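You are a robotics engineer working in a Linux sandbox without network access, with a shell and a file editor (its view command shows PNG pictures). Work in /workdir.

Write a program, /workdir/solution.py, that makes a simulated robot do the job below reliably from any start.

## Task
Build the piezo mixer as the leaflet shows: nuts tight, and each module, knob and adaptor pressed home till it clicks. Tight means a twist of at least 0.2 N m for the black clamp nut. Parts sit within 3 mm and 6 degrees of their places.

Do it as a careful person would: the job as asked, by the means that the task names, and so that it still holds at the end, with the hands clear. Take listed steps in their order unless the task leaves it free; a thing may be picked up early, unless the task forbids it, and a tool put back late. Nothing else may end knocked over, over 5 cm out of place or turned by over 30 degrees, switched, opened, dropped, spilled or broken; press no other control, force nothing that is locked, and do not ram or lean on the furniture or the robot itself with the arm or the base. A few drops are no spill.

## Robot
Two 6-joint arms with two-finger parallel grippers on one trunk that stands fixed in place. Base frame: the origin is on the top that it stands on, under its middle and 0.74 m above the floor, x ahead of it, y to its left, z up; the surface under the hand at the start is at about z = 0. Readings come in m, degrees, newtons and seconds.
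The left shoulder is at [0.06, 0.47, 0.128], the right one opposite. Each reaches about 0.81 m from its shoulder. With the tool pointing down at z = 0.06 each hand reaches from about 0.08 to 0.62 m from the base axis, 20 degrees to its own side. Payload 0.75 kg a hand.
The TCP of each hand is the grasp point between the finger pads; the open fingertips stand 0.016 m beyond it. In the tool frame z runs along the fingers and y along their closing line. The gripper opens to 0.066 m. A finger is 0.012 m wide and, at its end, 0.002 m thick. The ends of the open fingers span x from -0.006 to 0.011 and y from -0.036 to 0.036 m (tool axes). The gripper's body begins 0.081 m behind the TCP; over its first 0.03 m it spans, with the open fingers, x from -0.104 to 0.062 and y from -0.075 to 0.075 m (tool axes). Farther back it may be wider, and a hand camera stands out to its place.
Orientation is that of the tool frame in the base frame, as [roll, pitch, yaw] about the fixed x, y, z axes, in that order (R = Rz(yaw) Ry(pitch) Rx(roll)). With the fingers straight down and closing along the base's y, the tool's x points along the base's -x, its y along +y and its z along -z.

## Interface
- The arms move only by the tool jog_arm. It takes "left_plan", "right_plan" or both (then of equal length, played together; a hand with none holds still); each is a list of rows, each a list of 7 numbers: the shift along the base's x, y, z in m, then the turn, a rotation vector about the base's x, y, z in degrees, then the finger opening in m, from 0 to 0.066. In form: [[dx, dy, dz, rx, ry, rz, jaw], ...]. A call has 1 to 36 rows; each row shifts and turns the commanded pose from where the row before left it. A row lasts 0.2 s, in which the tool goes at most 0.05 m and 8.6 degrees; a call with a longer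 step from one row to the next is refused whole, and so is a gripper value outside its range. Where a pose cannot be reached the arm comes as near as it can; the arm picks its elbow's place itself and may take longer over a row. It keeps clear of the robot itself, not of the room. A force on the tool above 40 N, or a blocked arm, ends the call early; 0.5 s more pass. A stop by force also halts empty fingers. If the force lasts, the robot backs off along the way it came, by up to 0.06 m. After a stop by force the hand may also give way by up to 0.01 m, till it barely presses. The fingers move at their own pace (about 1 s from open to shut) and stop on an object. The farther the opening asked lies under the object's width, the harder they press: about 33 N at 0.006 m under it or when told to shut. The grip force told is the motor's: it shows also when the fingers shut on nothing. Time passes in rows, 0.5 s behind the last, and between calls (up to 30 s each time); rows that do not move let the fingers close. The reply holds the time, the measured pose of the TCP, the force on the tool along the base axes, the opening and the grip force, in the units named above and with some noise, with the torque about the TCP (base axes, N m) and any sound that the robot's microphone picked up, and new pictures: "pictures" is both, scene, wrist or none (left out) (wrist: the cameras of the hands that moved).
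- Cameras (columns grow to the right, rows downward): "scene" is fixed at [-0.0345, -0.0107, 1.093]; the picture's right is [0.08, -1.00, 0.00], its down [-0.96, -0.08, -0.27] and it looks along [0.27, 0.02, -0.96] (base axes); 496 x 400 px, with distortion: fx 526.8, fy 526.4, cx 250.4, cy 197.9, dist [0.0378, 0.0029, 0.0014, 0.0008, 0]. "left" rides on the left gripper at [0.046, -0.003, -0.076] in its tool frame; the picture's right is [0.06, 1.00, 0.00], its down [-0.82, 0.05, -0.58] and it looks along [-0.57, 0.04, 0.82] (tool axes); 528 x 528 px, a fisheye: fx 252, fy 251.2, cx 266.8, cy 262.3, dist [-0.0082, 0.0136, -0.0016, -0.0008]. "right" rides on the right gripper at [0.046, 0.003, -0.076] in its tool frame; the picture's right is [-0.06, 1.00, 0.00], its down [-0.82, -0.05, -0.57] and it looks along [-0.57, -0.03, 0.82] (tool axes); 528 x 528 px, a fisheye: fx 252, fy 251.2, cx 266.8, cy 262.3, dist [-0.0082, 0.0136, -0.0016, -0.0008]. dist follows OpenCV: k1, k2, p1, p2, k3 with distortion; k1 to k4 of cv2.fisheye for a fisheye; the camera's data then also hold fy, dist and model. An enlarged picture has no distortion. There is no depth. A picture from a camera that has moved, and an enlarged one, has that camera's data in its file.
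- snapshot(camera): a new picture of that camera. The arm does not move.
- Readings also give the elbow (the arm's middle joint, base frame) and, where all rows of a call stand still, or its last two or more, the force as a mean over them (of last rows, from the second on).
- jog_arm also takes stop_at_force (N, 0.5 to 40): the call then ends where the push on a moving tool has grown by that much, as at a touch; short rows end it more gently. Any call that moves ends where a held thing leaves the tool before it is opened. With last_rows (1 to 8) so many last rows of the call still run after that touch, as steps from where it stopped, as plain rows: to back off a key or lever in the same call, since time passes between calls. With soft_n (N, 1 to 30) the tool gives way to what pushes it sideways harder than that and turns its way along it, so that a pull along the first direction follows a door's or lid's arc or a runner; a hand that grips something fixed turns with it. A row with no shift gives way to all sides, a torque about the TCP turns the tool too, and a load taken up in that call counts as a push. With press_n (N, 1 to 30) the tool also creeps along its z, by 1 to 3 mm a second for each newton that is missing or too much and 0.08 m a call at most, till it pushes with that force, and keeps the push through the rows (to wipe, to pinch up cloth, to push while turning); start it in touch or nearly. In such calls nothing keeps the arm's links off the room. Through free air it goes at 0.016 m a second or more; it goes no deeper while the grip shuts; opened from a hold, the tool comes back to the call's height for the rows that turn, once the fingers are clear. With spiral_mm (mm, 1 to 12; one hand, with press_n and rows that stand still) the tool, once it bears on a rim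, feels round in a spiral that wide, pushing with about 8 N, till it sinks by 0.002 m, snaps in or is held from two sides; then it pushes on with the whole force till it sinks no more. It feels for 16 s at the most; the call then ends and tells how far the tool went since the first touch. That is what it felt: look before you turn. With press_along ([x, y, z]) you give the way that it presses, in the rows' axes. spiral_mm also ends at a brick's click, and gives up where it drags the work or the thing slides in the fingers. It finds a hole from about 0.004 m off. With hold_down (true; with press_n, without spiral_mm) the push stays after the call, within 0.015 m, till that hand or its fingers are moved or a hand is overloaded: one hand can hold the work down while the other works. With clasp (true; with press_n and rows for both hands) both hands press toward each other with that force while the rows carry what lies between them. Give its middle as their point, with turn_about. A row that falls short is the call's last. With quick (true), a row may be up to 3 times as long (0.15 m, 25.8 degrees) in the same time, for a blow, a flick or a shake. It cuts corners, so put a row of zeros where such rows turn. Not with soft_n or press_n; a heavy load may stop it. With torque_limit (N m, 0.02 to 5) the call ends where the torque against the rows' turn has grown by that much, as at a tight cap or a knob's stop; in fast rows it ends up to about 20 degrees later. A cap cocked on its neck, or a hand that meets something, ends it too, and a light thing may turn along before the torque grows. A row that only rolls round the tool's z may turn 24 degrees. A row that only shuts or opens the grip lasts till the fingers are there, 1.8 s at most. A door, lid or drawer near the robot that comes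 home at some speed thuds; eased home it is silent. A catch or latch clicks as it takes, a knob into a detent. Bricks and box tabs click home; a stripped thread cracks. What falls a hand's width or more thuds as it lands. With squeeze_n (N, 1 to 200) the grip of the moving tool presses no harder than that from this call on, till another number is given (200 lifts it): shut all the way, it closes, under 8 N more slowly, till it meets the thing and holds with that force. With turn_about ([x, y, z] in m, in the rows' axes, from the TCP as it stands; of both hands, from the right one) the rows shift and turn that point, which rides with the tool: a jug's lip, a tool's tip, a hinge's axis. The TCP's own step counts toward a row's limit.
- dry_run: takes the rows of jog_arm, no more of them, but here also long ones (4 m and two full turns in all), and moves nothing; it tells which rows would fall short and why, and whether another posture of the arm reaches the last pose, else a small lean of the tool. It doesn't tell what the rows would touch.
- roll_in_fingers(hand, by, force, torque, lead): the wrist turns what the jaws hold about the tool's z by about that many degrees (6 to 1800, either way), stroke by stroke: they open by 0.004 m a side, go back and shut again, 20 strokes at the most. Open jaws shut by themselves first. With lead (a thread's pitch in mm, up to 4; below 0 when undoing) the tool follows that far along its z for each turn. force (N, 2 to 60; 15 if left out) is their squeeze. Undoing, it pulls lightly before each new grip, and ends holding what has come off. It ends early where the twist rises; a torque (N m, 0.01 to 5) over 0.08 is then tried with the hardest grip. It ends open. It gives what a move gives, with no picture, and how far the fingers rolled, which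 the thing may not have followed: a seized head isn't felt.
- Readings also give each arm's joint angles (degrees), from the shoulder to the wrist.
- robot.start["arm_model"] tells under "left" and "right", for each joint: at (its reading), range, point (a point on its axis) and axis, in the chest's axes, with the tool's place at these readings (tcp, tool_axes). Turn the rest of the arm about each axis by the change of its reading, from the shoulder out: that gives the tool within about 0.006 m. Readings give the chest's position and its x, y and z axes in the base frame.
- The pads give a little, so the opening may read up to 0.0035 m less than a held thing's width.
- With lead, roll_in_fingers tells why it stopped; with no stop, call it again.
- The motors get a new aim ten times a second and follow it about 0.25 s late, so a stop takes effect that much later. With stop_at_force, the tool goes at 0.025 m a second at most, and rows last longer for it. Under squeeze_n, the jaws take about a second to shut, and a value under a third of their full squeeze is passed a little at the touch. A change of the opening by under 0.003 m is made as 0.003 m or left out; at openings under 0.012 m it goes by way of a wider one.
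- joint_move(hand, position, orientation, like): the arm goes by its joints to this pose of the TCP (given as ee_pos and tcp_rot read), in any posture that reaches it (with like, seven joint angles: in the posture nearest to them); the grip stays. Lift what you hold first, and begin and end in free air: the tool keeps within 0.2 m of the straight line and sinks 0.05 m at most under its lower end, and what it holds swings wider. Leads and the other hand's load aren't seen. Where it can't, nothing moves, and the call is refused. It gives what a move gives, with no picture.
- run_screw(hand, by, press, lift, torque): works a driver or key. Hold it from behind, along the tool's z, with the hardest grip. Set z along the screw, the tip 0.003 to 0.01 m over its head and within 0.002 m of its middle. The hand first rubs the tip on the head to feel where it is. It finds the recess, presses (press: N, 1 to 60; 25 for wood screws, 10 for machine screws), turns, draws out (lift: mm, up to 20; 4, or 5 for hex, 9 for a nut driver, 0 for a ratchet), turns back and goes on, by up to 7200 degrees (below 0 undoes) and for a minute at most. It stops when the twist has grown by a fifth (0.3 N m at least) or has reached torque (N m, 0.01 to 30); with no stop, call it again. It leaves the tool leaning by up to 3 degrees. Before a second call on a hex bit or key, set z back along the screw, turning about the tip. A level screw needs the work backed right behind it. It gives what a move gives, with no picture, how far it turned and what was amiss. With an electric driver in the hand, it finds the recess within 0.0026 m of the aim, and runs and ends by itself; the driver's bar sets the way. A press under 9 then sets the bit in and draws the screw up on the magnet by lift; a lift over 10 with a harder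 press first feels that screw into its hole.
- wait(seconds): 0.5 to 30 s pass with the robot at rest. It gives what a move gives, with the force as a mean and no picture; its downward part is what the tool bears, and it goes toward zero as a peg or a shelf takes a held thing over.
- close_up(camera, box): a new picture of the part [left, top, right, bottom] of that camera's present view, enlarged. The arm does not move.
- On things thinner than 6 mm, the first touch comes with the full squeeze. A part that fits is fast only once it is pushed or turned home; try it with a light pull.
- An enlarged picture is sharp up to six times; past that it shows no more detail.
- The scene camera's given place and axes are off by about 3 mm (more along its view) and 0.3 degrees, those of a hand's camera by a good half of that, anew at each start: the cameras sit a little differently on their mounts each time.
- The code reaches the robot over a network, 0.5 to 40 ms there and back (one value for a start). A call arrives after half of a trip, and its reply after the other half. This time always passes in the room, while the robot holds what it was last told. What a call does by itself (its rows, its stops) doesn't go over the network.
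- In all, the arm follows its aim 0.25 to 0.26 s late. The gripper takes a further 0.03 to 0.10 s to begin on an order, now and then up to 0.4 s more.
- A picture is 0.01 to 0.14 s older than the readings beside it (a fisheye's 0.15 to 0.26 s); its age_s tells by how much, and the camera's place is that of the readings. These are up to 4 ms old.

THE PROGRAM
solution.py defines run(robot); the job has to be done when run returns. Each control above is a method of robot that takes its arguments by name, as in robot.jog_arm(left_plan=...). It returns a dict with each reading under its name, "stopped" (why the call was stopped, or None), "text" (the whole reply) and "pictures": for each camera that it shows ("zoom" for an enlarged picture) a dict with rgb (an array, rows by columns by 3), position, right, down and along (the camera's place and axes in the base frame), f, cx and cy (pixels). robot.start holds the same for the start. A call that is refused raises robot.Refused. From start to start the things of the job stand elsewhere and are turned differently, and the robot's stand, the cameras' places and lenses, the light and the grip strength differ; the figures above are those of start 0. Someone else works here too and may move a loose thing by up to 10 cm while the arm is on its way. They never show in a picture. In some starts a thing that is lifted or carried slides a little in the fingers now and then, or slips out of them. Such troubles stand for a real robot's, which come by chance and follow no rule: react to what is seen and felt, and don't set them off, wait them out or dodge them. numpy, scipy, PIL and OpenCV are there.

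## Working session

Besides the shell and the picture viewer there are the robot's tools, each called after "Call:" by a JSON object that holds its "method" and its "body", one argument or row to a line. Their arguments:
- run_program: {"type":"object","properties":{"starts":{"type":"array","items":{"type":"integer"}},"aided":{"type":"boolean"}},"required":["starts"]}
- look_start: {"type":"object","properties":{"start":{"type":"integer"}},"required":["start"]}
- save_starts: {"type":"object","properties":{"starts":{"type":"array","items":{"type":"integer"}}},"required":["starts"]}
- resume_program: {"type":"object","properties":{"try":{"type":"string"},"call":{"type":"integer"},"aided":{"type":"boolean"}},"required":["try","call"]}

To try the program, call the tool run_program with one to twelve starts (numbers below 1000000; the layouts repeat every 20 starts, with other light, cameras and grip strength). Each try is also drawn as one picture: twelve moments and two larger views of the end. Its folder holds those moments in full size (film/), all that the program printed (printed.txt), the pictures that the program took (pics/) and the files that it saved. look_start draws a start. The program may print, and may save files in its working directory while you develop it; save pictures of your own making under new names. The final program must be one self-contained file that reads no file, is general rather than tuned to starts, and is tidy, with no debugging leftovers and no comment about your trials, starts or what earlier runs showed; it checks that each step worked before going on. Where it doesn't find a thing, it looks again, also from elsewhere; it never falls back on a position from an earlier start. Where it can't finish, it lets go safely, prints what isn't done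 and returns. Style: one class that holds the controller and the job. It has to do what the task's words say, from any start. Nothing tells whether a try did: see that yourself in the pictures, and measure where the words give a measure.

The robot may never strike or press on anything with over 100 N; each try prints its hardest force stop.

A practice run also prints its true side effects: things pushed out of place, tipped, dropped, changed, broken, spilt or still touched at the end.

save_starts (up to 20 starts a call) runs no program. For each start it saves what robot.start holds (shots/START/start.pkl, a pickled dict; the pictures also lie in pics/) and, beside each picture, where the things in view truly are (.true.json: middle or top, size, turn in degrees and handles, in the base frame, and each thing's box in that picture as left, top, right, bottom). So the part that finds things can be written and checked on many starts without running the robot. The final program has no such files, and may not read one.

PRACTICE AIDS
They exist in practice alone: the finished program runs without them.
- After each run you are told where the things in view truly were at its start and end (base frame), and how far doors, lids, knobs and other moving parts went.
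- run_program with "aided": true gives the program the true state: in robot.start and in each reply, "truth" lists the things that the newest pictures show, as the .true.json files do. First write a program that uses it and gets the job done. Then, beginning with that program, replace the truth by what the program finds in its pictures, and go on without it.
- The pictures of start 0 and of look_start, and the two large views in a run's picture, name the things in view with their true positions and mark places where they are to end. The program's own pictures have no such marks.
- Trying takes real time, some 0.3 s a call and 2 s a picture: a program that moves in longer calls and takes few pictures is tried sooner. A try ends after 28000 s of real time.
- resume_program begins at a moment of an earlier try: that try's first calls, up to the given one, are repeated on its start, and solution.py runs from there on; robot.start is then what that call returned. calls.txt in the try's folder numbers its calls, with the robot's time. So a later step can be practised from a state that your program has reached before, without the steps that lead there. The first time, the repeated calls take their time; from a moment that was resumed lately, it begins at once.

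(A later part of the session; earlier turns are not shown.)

Call:
{"method": "run_program", "body": {
  "starts": [100,105],
  "aided": true
}}

```text
start 100: the program ran to its end; ended at 239 s after 88 calls; force stops 0; side effects: none; picture: runs/019_start100/film.png
truly, at the start (base frame, m): locking bar middle [0.448, 0.01, 0.021], turned -90.0 degrees; red module middle [0.399, 0.361, 0.023], turned 120.0 degrees; yellow module middle [0.371, -0.155, 0.032], turned -94.0 degrees; green module middle [0.383, 0.23, 0.025], turned -92.0 degrees; blue module middle [0.376, -0.214, 0.025], turned -83.0 degrees; white module middle [0.496, 0.285, 0.019], turned 0.0 degrees; red gain knob middle [0.137, 0.221, 0.009], turned -92.0 degrees; yellow gain knob middle [0.209, 0.254, 0.018], turned 142.0 degrees; green gain knob middle [0.25, -0.299, 0.018], turned 130.0 degrees; blue gain knob middle [0.312, 0.194, 0.018], turned -51.0 degrees; white master knob middle [0.253, -0.378, 0.009], turned -55.0 degrees; gold jack adaptor middle [0.199, 0.076, 0.041], turned -88.0 degrees; gold jack adaptor middle [0.199, 0.032, 0.041], turned -89.0 degrees; gold jack adaptor middle [0.199, -0.012, 0.041], turned -91.0 degrees; gold jack adaptor middle [0.199, -0.056, 0.041], turned -91.0 degrees; black clamp nut middle [0.532, -0.345, 0.007], turned 4.0 degrees
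truly, at the end (base frame, m): locking bar middle [0.448, 0.01, 0.021], turned -90.0 degrees; red module middle [0.399, 0.361, 0.023], turned 120.0 degrees; yellow module middle [0.371, -0.155, 0.032], turned -94.0 degrees; green module middle [0.383, 0.23, 0.025], turned -92.0 degrees; blue module middle [0.376, -0.214, 0.025], turned -83.0 degrees; white module middle [0.496, 0.285, 0.019], turned 0.0 degrees; red gain knob middle [0.137, 0.221, 0.009], turned -92.0 degrees; yellow gain knob middle [0.209, 0.254, 0.018], turned 142.0 degrees; green gain knob middle [0.25, -0.299, 0.018], turned 130.0 degrees; blue gain knob middle [0.312, 0.194, 0.018], turned -51.0 degrees; white master knob middle [0.253, -0.378, 0.009], turned -55.0 degrees; gold jack adaptor middle [0.199, 0.076, 0.041], turned -88.0 degrees; gold jack adaptor middle [0.199, 0.032, 0.041], turned -89.0 degrees; gold jack adaptor middle [0.199, -0.012, 0.041], turned -91.0 degrees; gold jack adaptor middle [0.199, -0.056, 0.041], turned -91.0 degrees; black clamp nut middle [0.532, -0.345, 0.007], turned 4.0 degrees
scene 0.84 0.73 [340.16  10.35  44.99] [-0.11 -0.07  0.22] 0.3
left [np.float64(0.86), np.float64(0.85), np.float64(0.85), np.float64(0.87), np.float64(0.89), np.float64(0.87)] [ 1.57 -0.46  0.48 -2.41  1.29 -2.36 -1.97 -1.08  1.79  0.01 -0.15 -0.01]
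right [np.float64(0.88), np.float64(0.86), np.float64(0.85), np.float64(0.88), np.float64(0.9), np.float64(0.89)] [ 0.24 -0.06 -0.02 -0.12  0.06  0.24  0.3   0.75 -0.79 -0.08 -0.2   0.  ]
console [322.15  10.71  45.06] [-0.09 -0.05  0.05]

start 105: the program ran to its end; ended at 234 s after 87 calls; force stops 0; side effects: none; picture: runs/019_start105/film.png
truly, at the start (base frame, m): locking bar middle [0.448, -0.04, 0.021], turned -90.0 degrees; red module middle [0.379, 0.239, 0.025], turned 12.0 degrees; yellow module middle [0.407, -0.237, 0.025], turned 161.0 degrees; green module middle [0.485, 0.223, 0.023], turned -32.0 degrees; blue module middle [0.448, -0.407, 0.021], turned -147.0 degrees; white module middle [0.367, 0.144, 0.025], turned -73.0 degrees; red gain knob middle [0.187, 0.284, 0.018], turned -80.0 degrees; yellow gain knob middle [0.293, 0.195, 0.018], turned 92.0 degrees; green gain knob middle [0.191, -0.29, 0.018], turned -150.0 degrees; blue gain knob middle [0.223, 0.356, 0.009], turned 110.0 degrees; white master knob middle [0.225, -0.247, 0.018], turned -31.0 degrees; gold jack adaptor middle [0.199, 0.026, 0.041], turned -88.0 degrees; gold jack adaptor middle [0.199, -0.018, 0.041], turned -89.0 degrees; gold jack adaptor middle [0.199, -0.062, 0.041], turned -91.0 degrees; gold jack adaptor middle [0.199, -0.106, 0.041], turned -91.0 degrees; black clamp nut middle [0.484, -0.289, 0.009], turned -47.0 degrees
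truly, at the end (base frame, m): locking bar middle [0.448, -0.04, 0.021], turned -90.0 degrees; red module middle [0.379, 0.239, 0.025], turned 12.0 degrees; yellow module middle [0.407, -0.237, 0.025], turned 161.0 degrees; green module middle [0.485, 0.223, 0.023], turned -32.0 degrees; blue module middle [0.448, -0.407, 0.021], turned -147.0 degrees; white module middle [0.367, 0.144, 0.025], turned -73.0 degrees; red gain knob middle [0.187, 0.284, 0.018], turned -80.0 degrees; yellow gain knob middle [0.293, 0.195, 0.018], turned 92.0 degrees; green gain knob middle [0.191, -0.29, 0.018], turned -150.0 degrees; blue gain knob middle [0.223, 0.356, 0.009], turned 110.0 degrees; white master knob middle [0.225, -0.247, 0.018], turned -31.0 degrees; gold jack adaptor middle [0.199, 0.026, 0.041], turned -88.0 degrees; gold jack adaptor middle [0.199, -0.018, 0.041], turned -89.0 degrees; gold jack adaptor middle [0.199, -0.062, 0.041], turned -91.0 degrees; gold jack adaptor middle [0.199, -0.106, 0.041], turned -91.0 degrees; black clamp nut middle [0.484, -0.289, 0.009], turned -47.0 degrees
scene 0.85 0.87 [319.09 -43.28  44.31] [ 0.01  0.06 -0.21] 0.3
left [np.float64(0.87), np.float64(0.87), 'skip', np.float64(0.42), np.float64(0.92), np.float64(0.85)] [-0.65  0.08  0.68  3.53  2.62 -0.68 -0.71  0.25 -0.68  0.1   0.02 -0.  ]
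right [np.float64(0.88), np.float64(0.82), np.float64(0.85), np.float64(0.87), np.float64(0.88), np.float64(0.84)] [ 1.14  0.37 -0.37 -1.37  1.1   1.34  0.57 -2.78  1.32  0.09 -0.01  0.01]
console [318.17 -37.32  44.21] [-0.02  0.05  0.18]
```

```bash
cd /workdir && ls && wc -l src/*.py *.py && cat src/geo.py
```

```text
__pycache__
dbg.py
dev.py
harness.py
kin.py
m.py
pics
runs
shots
solution.py
src
start0
t_data.py
t_mod.py
t_phys.py
tmp
   78 src/arm.py
  128 src/ctl.py
  318 src/geo.py
   57 src/parts.py
   64 dbg.py
   56 dev.py
   31 harness.py
   27 kin.py
    8 m.py
   41 solution.py
   41 t_data.py
   35 t_mod.py
   48 t_phys.py
  932 total
import itertools
from types import SimpleNamespace

import cv2
import numpy as np
from scipy.optimize import least_squares
from scipy.spatial.transform import Rotation

# ---------------------------------------------------------------- poses
# Lengths are in mm and angles in degrees; a pose is a 4 x 4 matrix.

X, Y, Z = np.eye(3)


def unit(v):
    return v / np.maximum(np.linalg.norm(v, axis=-1, keepdims=True), 1e-12)


def pose(at=(0, 0, 0), turn=(0, 0, 0)):
    """The pose at a point, turned by a rotation vector or a rotation matrix."""
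    result = np.eye(4)
    turn = np.asarray(turn, float)
    result[:3, :3] = turn if turn.ndim == 2 else cv2.Rodrigues(np.radians(turn))[0]
    result[:3, 3] = at
    return result


def inverse(frame):
    return pose(-frame[:3, :3].T @ frame[:3, 3], frame[:3, :3].T)


def carry(frame, points):
    return np.asarray(points, float) @ frame[:3, :3].T + frame[:3, 3]


def shifted(frame, by):
    return pose(frame[:3, 3] + by, frame[:3, :3])


def turn_of(frame):
    return Rotation.from_matrix(frame[:3, :3]).as_rotvec(degrees=True)


def offset(start, end):
    """Shift and turn from one pose to another, in the axes of the first."""
    step = inverse(start) @ end
    return np.r_[step[:3, 3], turn_of(step)]


def angle_between(a, b):
    return np.degrees(np.arccos(np.clip(unit(a) @ unit(b), -1, 1)))


def heading(v):
    return np.degrees(np.arctan2(v[1], v[0]))


def wrapped(angle):
    return (angle + 180) % 360 - 180


# ---------------------------------------------------------------- cameras

def view_of(picture):
    """A picture with its lens and its camera's pose as the robot reads it."""
    axes = np.column_stack([picture["right"], picture["down"], picture["along"]])
    u, _, vt = np.linalg.svd(axes)
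    return SimpleNamespace(
        rgb=picture["rgb"],
        soft=cv2.GaussianBlur(picture["rgb"].astype(np.float32), (0, 0), 0.9),
        size=np.array(picture["rgb"].shape[1::-1]),
        focal=np.array([picture["f"], picture.get("fy", picture["f"])]),
        centre=np.array([picture["cx"], picture["cy"]]),
        lens=picture.get("model"),
        dist=picture.get("dist"),
        pose=pose(1000 * np.asarray(picture["position"]), u @ vt),
        ridges={})


def project(view, points):
    """Pixels of points given in the camera's frame."""
    flat, depth = points[:, :2], points[:, 2:]
    if view.lens == "fisheye":
        radius = np.maximum(np.linalg.norm(flat, axis=1, keepdims=True), 1e-9)
        theta = np.arctan2(radius, depth)
        flat = flat / radius * theta * np.polyval([*view.dist[::-1], 1], np.minimum(theta, 1.3) ** 2)
    else:
        flat = flat / np.maximum(depth, 1e-3)
        if view.lens == "radial":
            k1, k2, p1, p2, k3 = view.dist
            x, y = np.clip(flat, -2, 2).T
            r2 = x * x + y * y
            flat = flat * np.polyval([k3, k2, k1, 1], r2)[:, None] + np.column_stack(
                [2 * p1 * x * y + p2 * (r2 + 2 * x * x), p1 * (r2 + 2 * y * y) + 2 * p2 * x * y])
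    return flat * view.focal + view.centre


def rays(view, pixels):
    """Unit directions, in the camera's frame, of pixels."""
    aim = np.asarray(pixels, float).reshape(-1, 2)
    flat = (aim - view.centre) / view.focal
    for _ in range(4 if view.lens else 1):
        if view.lens == "fisheye":
            theta = np.linalg.norm(flat, axis=1, keepdims=True)
            result = np.hstack([flat * np.sinc(theta / np.pi), np.cos(theta)])
        else:
            result = unit(np.column_stack([flat, np.ones(len(flat))]))
        flat = flat + (aim - project(view, result)) / view.focal
    return result


def in_picture(view, pixels, margin=4):
    inside = np.all((pixels > margin) & (pixels < view.size - 1 - margin), axis=1)
    if view.lens == "fisheye":
        inside &= np.linalg.norm((pixels - view.centre) / view.focal, axis=1) < 1.04
    return inside


def sample(image, pixels):
    """Interpolated values of an image at an array of pixels."""
    grid = pixels.reshape(len(pixels), -1, 2).astype(np.float32)
    values = cv2.remap(image, grid, None, cv2.INTER_LINEAR, borderMode=cv2.BORDER_REPLICATE)
    return values.reshape(pixels.shape[:-1] + image.shape[2:])


# ---------------------------------------------------------------- shapes

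def line_points(a, b, step):
    a, b = np.array(a, float), np.array(b, float)
    count = max(1, round(np.linalg.norm(b - a) / step))
    return np.hstack([a + np.outer((np.arange(count) + 0.5) / count, b - a), np.tile(unit(b - a), (count, 1))])


def frame_points(x0, x1, y0, y1, z, step):
    corners = [(x0, y0, z), (x1, y0, z), (x1, y1, z), (x0, y1, z)]
    return np.vstack([line_points(corners[i - 1], corners[i], step) for i in range(4)])


def ring_points(x, y, radius, z, step):
    angles = np.linspace(0, 2 * np.pi, max(10, round(2 * np.pi * radius / step)), endpoint=False)
    c, s, zero = np.cos(angles), np.sin(angles), np.zeros(len(angles))
    return np.column_stack([x + radius * c, y + radius * s, z + zero, -s, c, zero])


def shape(step, boxes=(), rods=(), frames=(), rings=()):
    """A solid of boxes (x0, x1, y0, y1, z0, z1) and upright rods (x, y, radius, z0, z1).

    Its edges, and the frames and rings drawn on it, are sampled as points with tangents.
    """
    edges = [frame_points(*frame, step) for frame in frames] + [ring_points(*ring, step) for ring in rings]
    for x0, x1, y0, y1, z0, z1 in boxes:
        edges += [frame_points(x0, x1, y0, y1, z, step) for z in (z0, z1)]
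        edges += [line_points((x, y, z0), (x, y, z1), step) for x in (x0, x1) for y in (y0, y1)]
    for x, y, radius, z0, z1 in rods:
        edges += [ring_points(x, y, radius, z, step) for z in (z0, z1)]
    edges = np.vstack(edges)
    low, high = edges[:, :3].min(axis=0), edges[:, :3].max(axis=0)
    return SimpleNamespace(step=step, boxes=np.array(boxes, float).reshape(-1, 3, 2), rods=rods, edges=edges,
                           low=low, high=high, middle=(low + high) / 2, radius=np.linalg.norm(high - low) / 2)


def cast(solid, eye, directions, shrink=0.0):
    """For each piece of a shape and each ray from the eye: how many direction lengths away it is hit."""
    d = np.where(np.abs(directions) < 1e-9, 1e-9, directions)
    hits = []
    for box in solid.boxes:
        a, b = (box[:, 0] + shrink - eye) / d, (box[:, 1] - shrink - eye) / d
        near, far = np.minimum(a, b).max(axis=1), np.maximum(a, b).min(axis=1)
        hits.append(np.where((near < far) & (near > 0), near, np.inf))
    for x, y, radius, z0, z1 in solid.rods:
        away = eye[:2] - (x, y)
        square = (d[:, :2] ** 2).sum(axis=1)
        middle = -(d[:, :2] @ away) / square
        half = np.sqrt(np.maximum(middle ** 2 - (away @ away - (radius - shrink) ** 2) / square, 0))
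        a, b = (z0 + shrink - eye[2]) / d[:, 2], (z1 - shrink - eye[2]) / d[:, 2]
        near, far = np.maximum(middle - half, np.minimum(a, b)), np.minimum(middle + half, np.maximum(a, b))
        hits.append(np.where((near < far) & (near > 0), near, np.inf))
    return np.array(hits)


def covered(others, points, shrink=0.0):
    """Which points of the camera's frame lie behind one of the (shape, pose in that frame) pairs."""
    result = np.zeros(len(points), bool)
    for solid, frame in others:
        back = inverse(frame)
        result |= cast(solid, back[:3, 3], points @ back[:3, :3].T, shrink).min(axis=0) < 1
    return result


def visible_edges(view, solid, frame, others=()):
    """The edge samples that the camera sees of a shape whose pose in the camera's frame is given."""
    eye = inverse(frame)[:3, 3]
    edges = [solid.edges]
    for x, y, radius, z0, z1 in solid.rods:
        away = eye[:2] - (x, y)
        if np.linalg.norm(away) > 1.2 * radius:
            spread = np.arccos(radius / np.linalg.norm(away))
            for angle in np.arctan2(away[1], away[0]) + np.array([-spread, spread]):
                foot = (x + radius * np.cos(angle), y + radius * np.sin(angle))
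                edges.append(line_points((*foot, z0), (*foot, z1), solid.step))
    edges = np.vstack(edges)
    edges = edges[in_picture(view, project(view, carry(frame, edges[:, :3])))]
    edges = edges[cast(solid, eye, edges[:, :3] - eye, 0.03).min(axis=0) > 1]
    return edges[~covered(others, carry(frame, edges[:, :3]), -1.0)]


def edge_pixels(view, frame, edges):
    """Pixels and image normals of edge samples."""
    pixels = project(view, carry(frame, edges[:, :3]))
    along = unit(project(view, carry(frame, edges[:, :3] + 0.1 * edges[:, 3:])) - pixels)
    return pixels, along[:, ::-1] * (1, -1)


# ---------------------------------------------------------------- fitting shapes to pictures

def find_edges(view, pixels, normals, reach):
    """How far along each normal the picture's edge lies, and how clear it is (0 to 1)."""
    steps = np.arange(-np.ceil(reach) - 2, np.ceil(reach) + 3)
    line = pixels[:, None] + steps[:, None] * normals[:, None]
    along = 1.5 * normals[:, None, ::-1] * (1, -1)
    profile = (sample(view.soft, line) + sample(view.soft, line + along) + sample(view.soft, line - along)) / 3
    slope = np.linalg.norm(profile[:, 2:] - profile[:, :-2], axis=2) / 2
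    before, here, after = slope[:, :-2], slope[:, 1:-1], slope[:, 2:]
    steps = steps[2:-2]
    clear = np.where((here >= before) & (here > after), here ** 2 / (here ** 2 + 16), 0)
    pick = np.arange(len(pixels)), np.argmax(
        clear * (here + 1) ** 0.2 * np.exp(-0.8 * (steps / reach) ** 2), axis=1)
    bend = np.minimum(before[pick] - 2 * here[pick] + after[pick], -1e-6)
    return steps[pick[1]] + np.clip((before[pick] - after[pick]) / (2 * bend), -0.5, 0.5), clear[pick]


def fit_edges(sights, solid, start, spread, reaches=(10, 7, 5, 3.5, 2.5, 2), anchor=None):
    """Move a shape until its edges lie on those in the pictures.

    sights are (view, camera pose, things in the way) and start is the shape's pose, all in one frame.
    spread tells how far the result may be from the anchor, by shift and turn in the shape's own axes.
    The result holds the pose, the share of the visible edges that were found, and their number.
    """
    frame, anchor = start, start if anchor is None else anchor
    stiffness = np.diag(1 / np.asarray(spread, float) ** 2)
    result = SimpleNamespace(pose=start, share=0.0, count=0, sure=stiffness)
    for reach in reaches:
        slopes, gaps, clears = [], [], []
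        for view, camera, others in sights:
            back = inverse(camera)
            local = back @ frame
            edges = visible_edges(view, solid, local, [(s, back @ f) for s, f in others])
            if len(edges) < 4:
                continue
            pixels, normals = edge_pixels(view, local, edges)
            gap, clear = find_edges(view, pixels, normals, reach)
            pull = np.column_stack([((project(view, carry(local, edges[:, :3] + 0.01 * axis)) - pixels)
                                     * normals).sum(axis=1) / 0.01 for axis in (X, Y, Z)])
            slopes.append(np.hstack([pull, np.radians(np.cross(edges[:, :3], pull))]))
            gaps.append(gap)
            clears.append(clear)
        if not slopes:
            return SimpleNamespace(pose=start, share=0.0, count=0, sure=stiffness)
        slope, gap, clear = np.vstack(slopes), np.concatenate(gaps), np.concatenate(clears)
        drawn = offset(frame, anchor)
        step = np.zeros(6)
        for scale in np.maximum(reach * np.array([0.8, 0.4, 0.25, 0.2]), 0.6):
            weight = clear / (1 + ((gap - slope @ step) / scale) ** 2) ** 2
            weight *= min(1, 60 * len(slopes) / (weight.sum() + 1e-6)) / scale ** 2
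            sure = slope.T @ (weight[:, None] * slope) + stiffness
            step = np.linalg.solve(sure, slope.T @ (weight * gap) + stiffness @ drawn)
        frame = frame @ pose(step[:3], step[3:])
        found = np.minimum(2 * clear, 1) * np.exp(-0.5 * (gap - slope @ step) ** 2)
        result = SimpleNamespace(pose=frame, share=found.mean(), count=found.sum(), sure=sure)
    return result


def ridge_maps(view, shrink):
    """How clearly an edge runs through each pixel of the shrunken picture, for eight directions."""
    if shrink not in view.ridges:
        small = cv2.resize(view.soft, None, fx=1 / shrink, fy=1 / shrink, interpolation=cv2.INTER_AREA)
        gx, gy = (cv2.Sobel(small, cv2.CV_32F, *order, scale=1 / 8) for order in ((1, 0), (0, 1)))
        xx, xy, yy = (gx * gx).sum(axis=2), (gx * gy).sum(axis=2), (gy * gy).sum(axis=2)
        maps = []
        for angle in np.arange(8) * np.pi / 4:
            lead = np.maximum((xx - yy) * np.float32(np.cos(angle)) + xy * np.float32(2 * np.sin(angle)), 0)
            maps.append(cv2.GaussianBlur(lead / (xx + yy + 25), (0, 0), 0.8))
        view.ridges[shrink] = np.array(maps)
    return view.ridges[shrink]


def slide_edges(view, solid, frame, others, reach, shrink, keep=3):
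    """The best few (score, pose) found by sliding a shape's outline over the picture by up to reach pixels."""
    edges = visible_edges(view, solid, frame, others)
    if len(edges) < 6:
        return []
    edges = edges[::1 + len(edges) // 400]
    pixels, normals = edge_pixels(view, frame, edges)
    span = int(np.ceil(reach / shrink))
    maps = np.pad(ridge_maps(view, shrink), ((0, 0), (span, span + 1), (span, span + 1)))
    cells = np.round((pixels + 0.5) / shrink - 0.5).astype(int)
    bins = np.round(np.arctan2(normals[:, 1], normals[:, 0]) / (np.pi / 8)).astype(int) % 8
    score = np.zeros((2 * span + 1, 2 * span + 1), np.float32)
    for (u, v), direction in zip(cells, bins):
        score += maps[direction, v:v + 2 * span + 1, u:u + 2 * span + 1]
    rows, columns = np.nonzero(score == cv2.dilate(score, np.ones((5, 5))))
    middle = pixels.mean(axis=0)
    found = []
    for i in np.argsort(-score[rows, columns])[:keep]:
        before, after = rays(view, [middle, middle + shrink * (np.array([columns[i], rows[i]]) - span)])
        pivot = carry(frame, edges[:, :3]).mean(axis=0)
        moved = pose(turn=unit(np.cross(before, after)) * angle_between(before, after))
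        found.append((score[rows[i], columns[i]] / len(edges), shifted(frame, carry(moved, pivot) - pivot)))
    return found


def level(view, frame, like):
    """A pose moved along the camera's line of sight to the height of another."""
    ray = frame[:3, 3] - view.pose[:3, 3]
    return shifted(frame, ray * (like[2, 3] - frame[2, 3]) / min(ray[2], -0.3 * np.linalg.norm(ray)))


NO_FIT = SimpleNamespace(pose=None, share=0.0, count=0)
```

```bash
cd /workdir && cat src/arm.py src/parts.py
```

```text
from geo import *
#--
# ---------------------------------------------------------------- arms

FRICTION = np.array([0.12, 0.75, 0.36, 0.16, 0.2, 0.14])  # how far each joint trails its command
FINEST = np.array([0.02, 0.04, 0.03, 0.04, 0.04, 0.08])   # joint steps too small to be worth asking for
OPEN = 66.0


def read_pose(reply, side):
    turn = Rotation.from_euler("xyz", reply[side + "_tcp_rot"], degrees=True).as_matrix()
    return pose(1000 * np.array(reply[side + "_ee_pos"]), turn)


def arm_of(start, side):
    """The build and the state of one arm."""
    model = start["arm_model"][side]
    points = 1000 * np.array(model["point"])
    upper, ranges = points[3] - points[1], np.delete(np.array(model["range"]), 2, axis=0)
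    lens = view_of(start["pictures"][side])
    read = read_pose(start, side)
    out = np.cross(model["axis"][1], Z)
    return SimpleNamespace(
        side=side, sign=1 if side == "left" else -1,
        shoulder=points[1] + 1000 * np.array(start["chest position"]),
        lengths=np.linalg.norm([upper, points[5] - points[3], 1000 * np.array(model["tcp"]) - points[5]], axis=1),
        crook=np.degrees(np.arctan2(upper @ out, upper[2])) - model["at"][1],
        low=np.maximum(ranges[:, 0] + 6, [-180, -180, 20, -120, 18, -180]), high=ranges[:, 1] - 6,
        lens=lens, mount=inverse(read) @ lens.pose,
        error=np.zeros(12), fixes=[], read=read, pose=read, aim=read, sag=(np.zeros(3), np.eye(3)),
        jaw=OPEN, gap=OPEN, force=np.zeros(3), held=None, grip=None)


def links(arm, q):
    """The frames at the shoulder, the elbow, the wrist and the TCP for joint angles q."""
    shoulder = pose(arm.shoulder, q[0] * Z)
    elbow = shoulder @ pose(turn=(q[1] + arm.crook) * Y) @ pose(arm.lengths[0] * Z, (q[2] - arm.crook) * Y)
    wrist = elbow @ pose(arm.lengths[1] * Z, q[3] * Z)
    return shoulder, elbow, wrist, wrist @ pose(turn=q[4] * Y) @ pose(arm.lengths[2] * Z, q[5] * Z)


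def joints(arm, tool):
    """Joint angles for a pose of the TCP; beyond its reach the arm is taken as stretched."""
    upper, fore, hand = arm.lengths
    wrist = tool[:3, 3] - hand * tool[:3, 2] - arm.shoulder
    bend = np.arccos(np.clip((wrist @ wrist - upper ** 2 - fore ** 2) / (2 * upper * fore), -1, 1))
    lean = (np.arctan2(np.hypot(*wrist[:2]), wrist[2])
            - np.arctan2(fore * np.sin(bend), upper + fore * np.cos(bend)))
    lean, bend = np.degrees([lean, bend])
    rest = (pose(turn=heading(wrist) * Z) @ pose(turn=(lean + bend) * Y))[:3, :3].T @ tool[:3, :3]
    return np.array([heading(wrist), lean - arm.crook, bend + arm.crook,
                     heading(rest[:, 2]), angle_between(rest[:, 2], Z), heading(rest[2, :2] * (-1, 1))])


def true_pose(arm, read, error):
    return links(arm, joints(arm, read) + error[:6])[3]


def true_camera(arm, read, camera, error):
    """Where a hand's camera truly is, given the joints' offsets and the error of its mount."""
    return true_pose(arm, read, error) @ pose(error[6:9], error[9:]) @ inverse(read) @ camera


def slack(arm, tool):
    """How far, in degrees, the joints stay inside their working range at a pose; negative if out of it."""
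    q = joints(arm, tool)
    return min((q - arm.low).min(), (arm.high - q).min())


def hand_pose(at, yaw=0.0, lean=0.0):
    """Fingers down at a point. At yaw 0 they close along y; lean turns them about their closing line."""
    return pose(at, yaw * Z) @ pose(turn=(180 + lean) * Y)


def between(start, end, count):
    turn = turn_of(inverse(start) @ end)
    return [pose(start[:3, 3] + t * (end[:3, 3] - start[:3, 3]), (start @ pose(turn=t * turn))[:3, :3])
            for t in np.arange(1, count + 1) / count]
from geo import *
#--
# ---------------------------------------------------------------- the kit
# x points away from the robot. The console's, the rack's and the bar's origins lie on their tops,
# a module's under its plate, a knob's and a nut's at the bottom, an adaptor's at the foot of its body.

COLOURS = ("red", "yellow", "green", "blue", "white")
SLOTS = (72, 36, 0, -36, -72)
JACKS = [(-54, y) for y in SLOTS[:4]]
STUDS = [(56, 106), (56, -106)]
RACK_HOLES = (66, 22, -22, -66)


def console_shape(step):
    return shape(
        step, boxes=[(-75, 75, -122, 122, -35, 0)],
        rods=[(*jack, 7.5, 0, 2) for jack in JACKS]
        + [(*stud, *rod) for stud in STUDS for rod in ((7, 0, 3.3), (3, 3.3, 31))],
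        frames=[frame for y in SLOTS for frame in ((-12.6, 52.6, y - 12.6, y + 12.6, 0),
                                                   (-34, -27, y - 13, y + 13, 0.3))],
        rings=[(*jack, 4.7, 2) for jack in JACKS] + [(*stud, 2, 32.5) for stud in STUDS])


def module_shape(step):
    return shape(step, boxes=[(-32, 32, -12, 12, -24.4, 0), (-42, 43, -17, 17, 0, 2.5), (-1.8, 21.8, -6, 6, 2.5, 18)],
                 rods=[(-25, 0, 5, 2.5, 4.3), (-25, 0, 3, 4.3, 13.9)], rings=[(-25, 0, 2, 14.9)])


def knob_shape(step):
    return shape(step, rods=[(0, 0, 9.5, 0, 16.6), (0, 0, 8.3, 17.8, 17.85)], rings=[(0, 0, 9.5, 10.4)])


def nut_shape(step):
    return shape(step, rods=[(0, 0, 13, 3.5, 14)], rings=[(0, 0, 3.4, 14)])


def bar_shape(step):
    return shape(step, boxes=[(-7, 7, -118, 118, -12, 0)], rings=[(0, y, 4, 0) for _, y in STUDS])


def adaptor_shape(step):
    return shape(step, rods=[(0, 0, 3.17, -25, 0), (0, 0, 6.9, 0, 25.7), (0, 0, 4.1, 25.7, 34)], rings=[(0, 0, 1.7, 34)])


def rack_shape(step):
    return shape(step, boxes=[(-12, 12, -82, 82, -28, 0)])


def finger_shape(gap):
    """Both fingers in the tool's frame, as stairs of boxes."""
    boxes = []
    for low, high in ((8, 16), (-2, 8), (-14, -2), (-30, -14), (-48, -30), (-75, -48)):
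        back = 16 - (low + high) / 2
        wide, thick = 5.5 + 0.3 * back, min(2 + 0.33 * back, 21)
        boxes += [(2 - wide, 2 + wide, *sorted((side * gap / 2, side * (gap / 2 + thick))), low, high)
                  for side in (-1, 1)]
    return shape(12, boxes=boxes)
```

```bash
cd /workdir && cat src/ctl.py
```

```text
from arm import *
from parts import *
#--
class Control:
    def __init__(self, robot):
        self.robot = robot
        self.arms = {side: arm_of(robot.start, side) for side in ("left", "right")}
        self.scene = view_of(robot.start["pictures"]["scene"])
        self.console = None

    # ------------------------------------------------------------ moving

    def call(self, control, **arguments):
        reply = getattr(self.robot, control)(**arguments)
        for side, arm in self.arms.items():
            if side + "_ee_pos" in reply:
                arm.read = read_pose(reply, side)
                arm.pose = true_pose(arm, arm.read, arm.error)
                arm.gap = 1000 * reply[side + "_finger_gap"]
                arm.force = np.array(reply[side + "_force"])
        return reply

    def command_for(self, arm, q):
        """The command under which the soft arm rests at given true joint angles."""
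        read = links(arm, q - arm.error[:6])[3]
        return pose(read[:3, 3] + arm.sag[0], read[:3, :3] @ arm.sag[1])

    def send(self, arm, aims, **options):
        """Run the commanded pose through a list of poses, one row each."""
        for first in range(0, len(aims), 36):
            rows = []
            for aim in aims[first:first + 36]:
                turn = turn_of(aim @ inverse(arm.aim))
                rows.append([*((aim[:3, 3] - arm.aim[:3, 3]) / 1000).tolist(), *turn.tolist(), arm.jaw / 1000])
                arm.aim = aim
            reply = self.call("jog_arm", **{arm.side + "_plan": rows}, **options)
            if reply["stopped"] or "out of reach" in reply["text"] or "press_n" in options:
                arm.aim = self.command_for(arm, joints(arm, arm.pose))
                break
        return reply

    def follow(self, arm, path, hold=1, learn=True, **options):
        """Lead the joints along a path, making up for their friction."""
        path = np.vstack([joints(arm, arm.pose), path])
        steps = np.diff(path, axis=0)
        leads = FRICTION * np.clip(steps * len(steps) / FINEST, -1, 1) ** 3
        wanted = [path[0] + leads[0], *(path[1:] + leads), *[path[-1] + leads[-1]] * hold, path[-1]]
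        reply = self.send(arm, [self.command_for(arm, q) for q in wanted], **options)
        if learn:
            arm.sag = arm.aim[:3, 3] - arm.read[:3, 3], arm.read[:3, :3].T @ arm.aim[:3, :3]
        return reply

    def glide(self, arm, goal, pace=12.0, **options):
        """Move straight to a pose."""
        way = offset(arm.pose, goal)
        count = int(max(np.linalg.norm(way[:3]) / pace, np.linalg.norm(way[3:]) / 5)) + 1
        return self.follow(arm, [joints(arm, p) for p in between(arm.pose, goal, count)], **options)

    def settle(self, arm, goal, within=(0.7, 0.7, 1.5), tries=5):
        for _ in range(tries):
            miss = offset(goal, arm.pose)
            if np.all(np.abs(miss[:3]) < within) and np.abs(miss[3:]).max() < 0.7:
                return True
            self.glide(arm, goal)
        return False

    def swing(self, arm, goal):
        start, end = joints(arm, arm.pose), joints(arm, goal)
        count = int((np.abs(end - start) * (2, 2, 1.5, 1, 1, 1)).sum() / 6.5) + 1
        return self.follow(arm, np.linspace(start, end, count + 1)[1:])

    def travel(self, arm, goal, height=170):
        if arm.pose[2, 3] < height - 10:
            self.glide(arm, shifted(arm.pose, (height - arm.pose[2, 3]) * Z), 25)
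        self.swing(arm, shifted(goal, max(height - goal[2, 3], 0) * Z))
        self.glide(arm, goal, 20)

    def set_jaw(self, arm, opening, **options):
        arm.jaw = float(np.clip(opening, 0, OPEN))
        return self.send(arm, [arm.aim], **options)

    # ------------------------------------------------------------ pictures

    def picture(self, arm, points, margin=1.15):
        """An enlarged picture around points, from a hand's camera or the scene camera."""
        lens = arm.lens if arm else self.scene
        camera = arm.pose @ arm.mount if arm else lens.pose
        pixels = project(lens, carry(inverse(camera), points))
        low, high = np.clip([pixels.min(axis=0), pixels.max(axis=0)], 0, lens.size)
        half = np.minimum(lens.size / 2 * max(1 / 6, (margin * (high - low) / lens.size).max()), lens.size / 2)
        middle = np.clip((low + high) / 2, half, lens.size - half)
        box = np.round(np.r_[middle - half, middle + half]).astype(int).tolist()
        view = view_of(self.call("close_up", camera=arm.side if arm else "scene", box=box)["pictures"]["zoom"])
        view.given, view.others = view.pose, []
        if arm:
            view.pose = true_camera(arm, arm.read, view.given, arm.error)
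            view.others = [(finger_shape(arm.gap), arm.pose)]
        return view

    def search(self, view, solid, guesses, reach, spread, others=(), keep=6):
        """Slide a shape over a picture from each guess, by up to reach mm, and fit it at the best places."""
        back = inverse(view.pose)
        others = [*view.others, *others]
        pixels = reach * view.focal[0] / np.linalg.norm((back @ guesses[0])[:3, 3])
        shrink = max(1, round(pixels / 16))
        found = [(score, view.pose @ frame, guess) for guess in guesses for score, frame in slide_edges(
            view, solid, back @ guess, [(s, back @ f) for s, f in others], pixels, shrink)]
        found.sort(key=lambda item: -item[0])
        reaches = np.geomspace(2 + 3 * shrink, 2, 7)
        fits = [fit_edges([(view, view.pose, others)], solid, level(view, frame, guess), spread, reaches, guess)
                for _, frame, guess in found[:keep]]
        return max(fits, key=lambda fit: fit.count * fit.share, default=NO_FIT)

    def calibrate(self, guess):
        arms = list(self.arms.values())
        sigma = np.r_[np.tile([1, 1, 1, 3, 2, 3, 1.7, 1.7, 1.7, 0.2, 0.2, 0.2], 2), 8, 8, 0.3, 0.05, 0.05, 1]

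        def residuals(x):
            console = guess @ pose(x[24:27], x[27:])
            misses = [offset(true_camera(arm, read, read, x[12 * i:12 * i + 12]), console @ tool) / np.repeat([0.4, 0.13], 3)
                      for i, arm in enumerate(arms) for read, tool in arm.fixes]
            return np.concatenate([x / sigma, *(miss / (1 + miss @ miss / 40) ** 0.25 for miss in misses)])

        x = least_squares(residuals, np.r_[arms[0].error, arms[1].error, offset(guess, self.console)], x_scale=sigma, max_nfev=8).x
        self.console = guess @ pose(x[24:27], x[27:])
        for i, arm in enumerate(arms):
            arm.error = x[12 * i:12 * i + 12]
            arm.pose = true_pose(arm, arm.read, arm.error)
```

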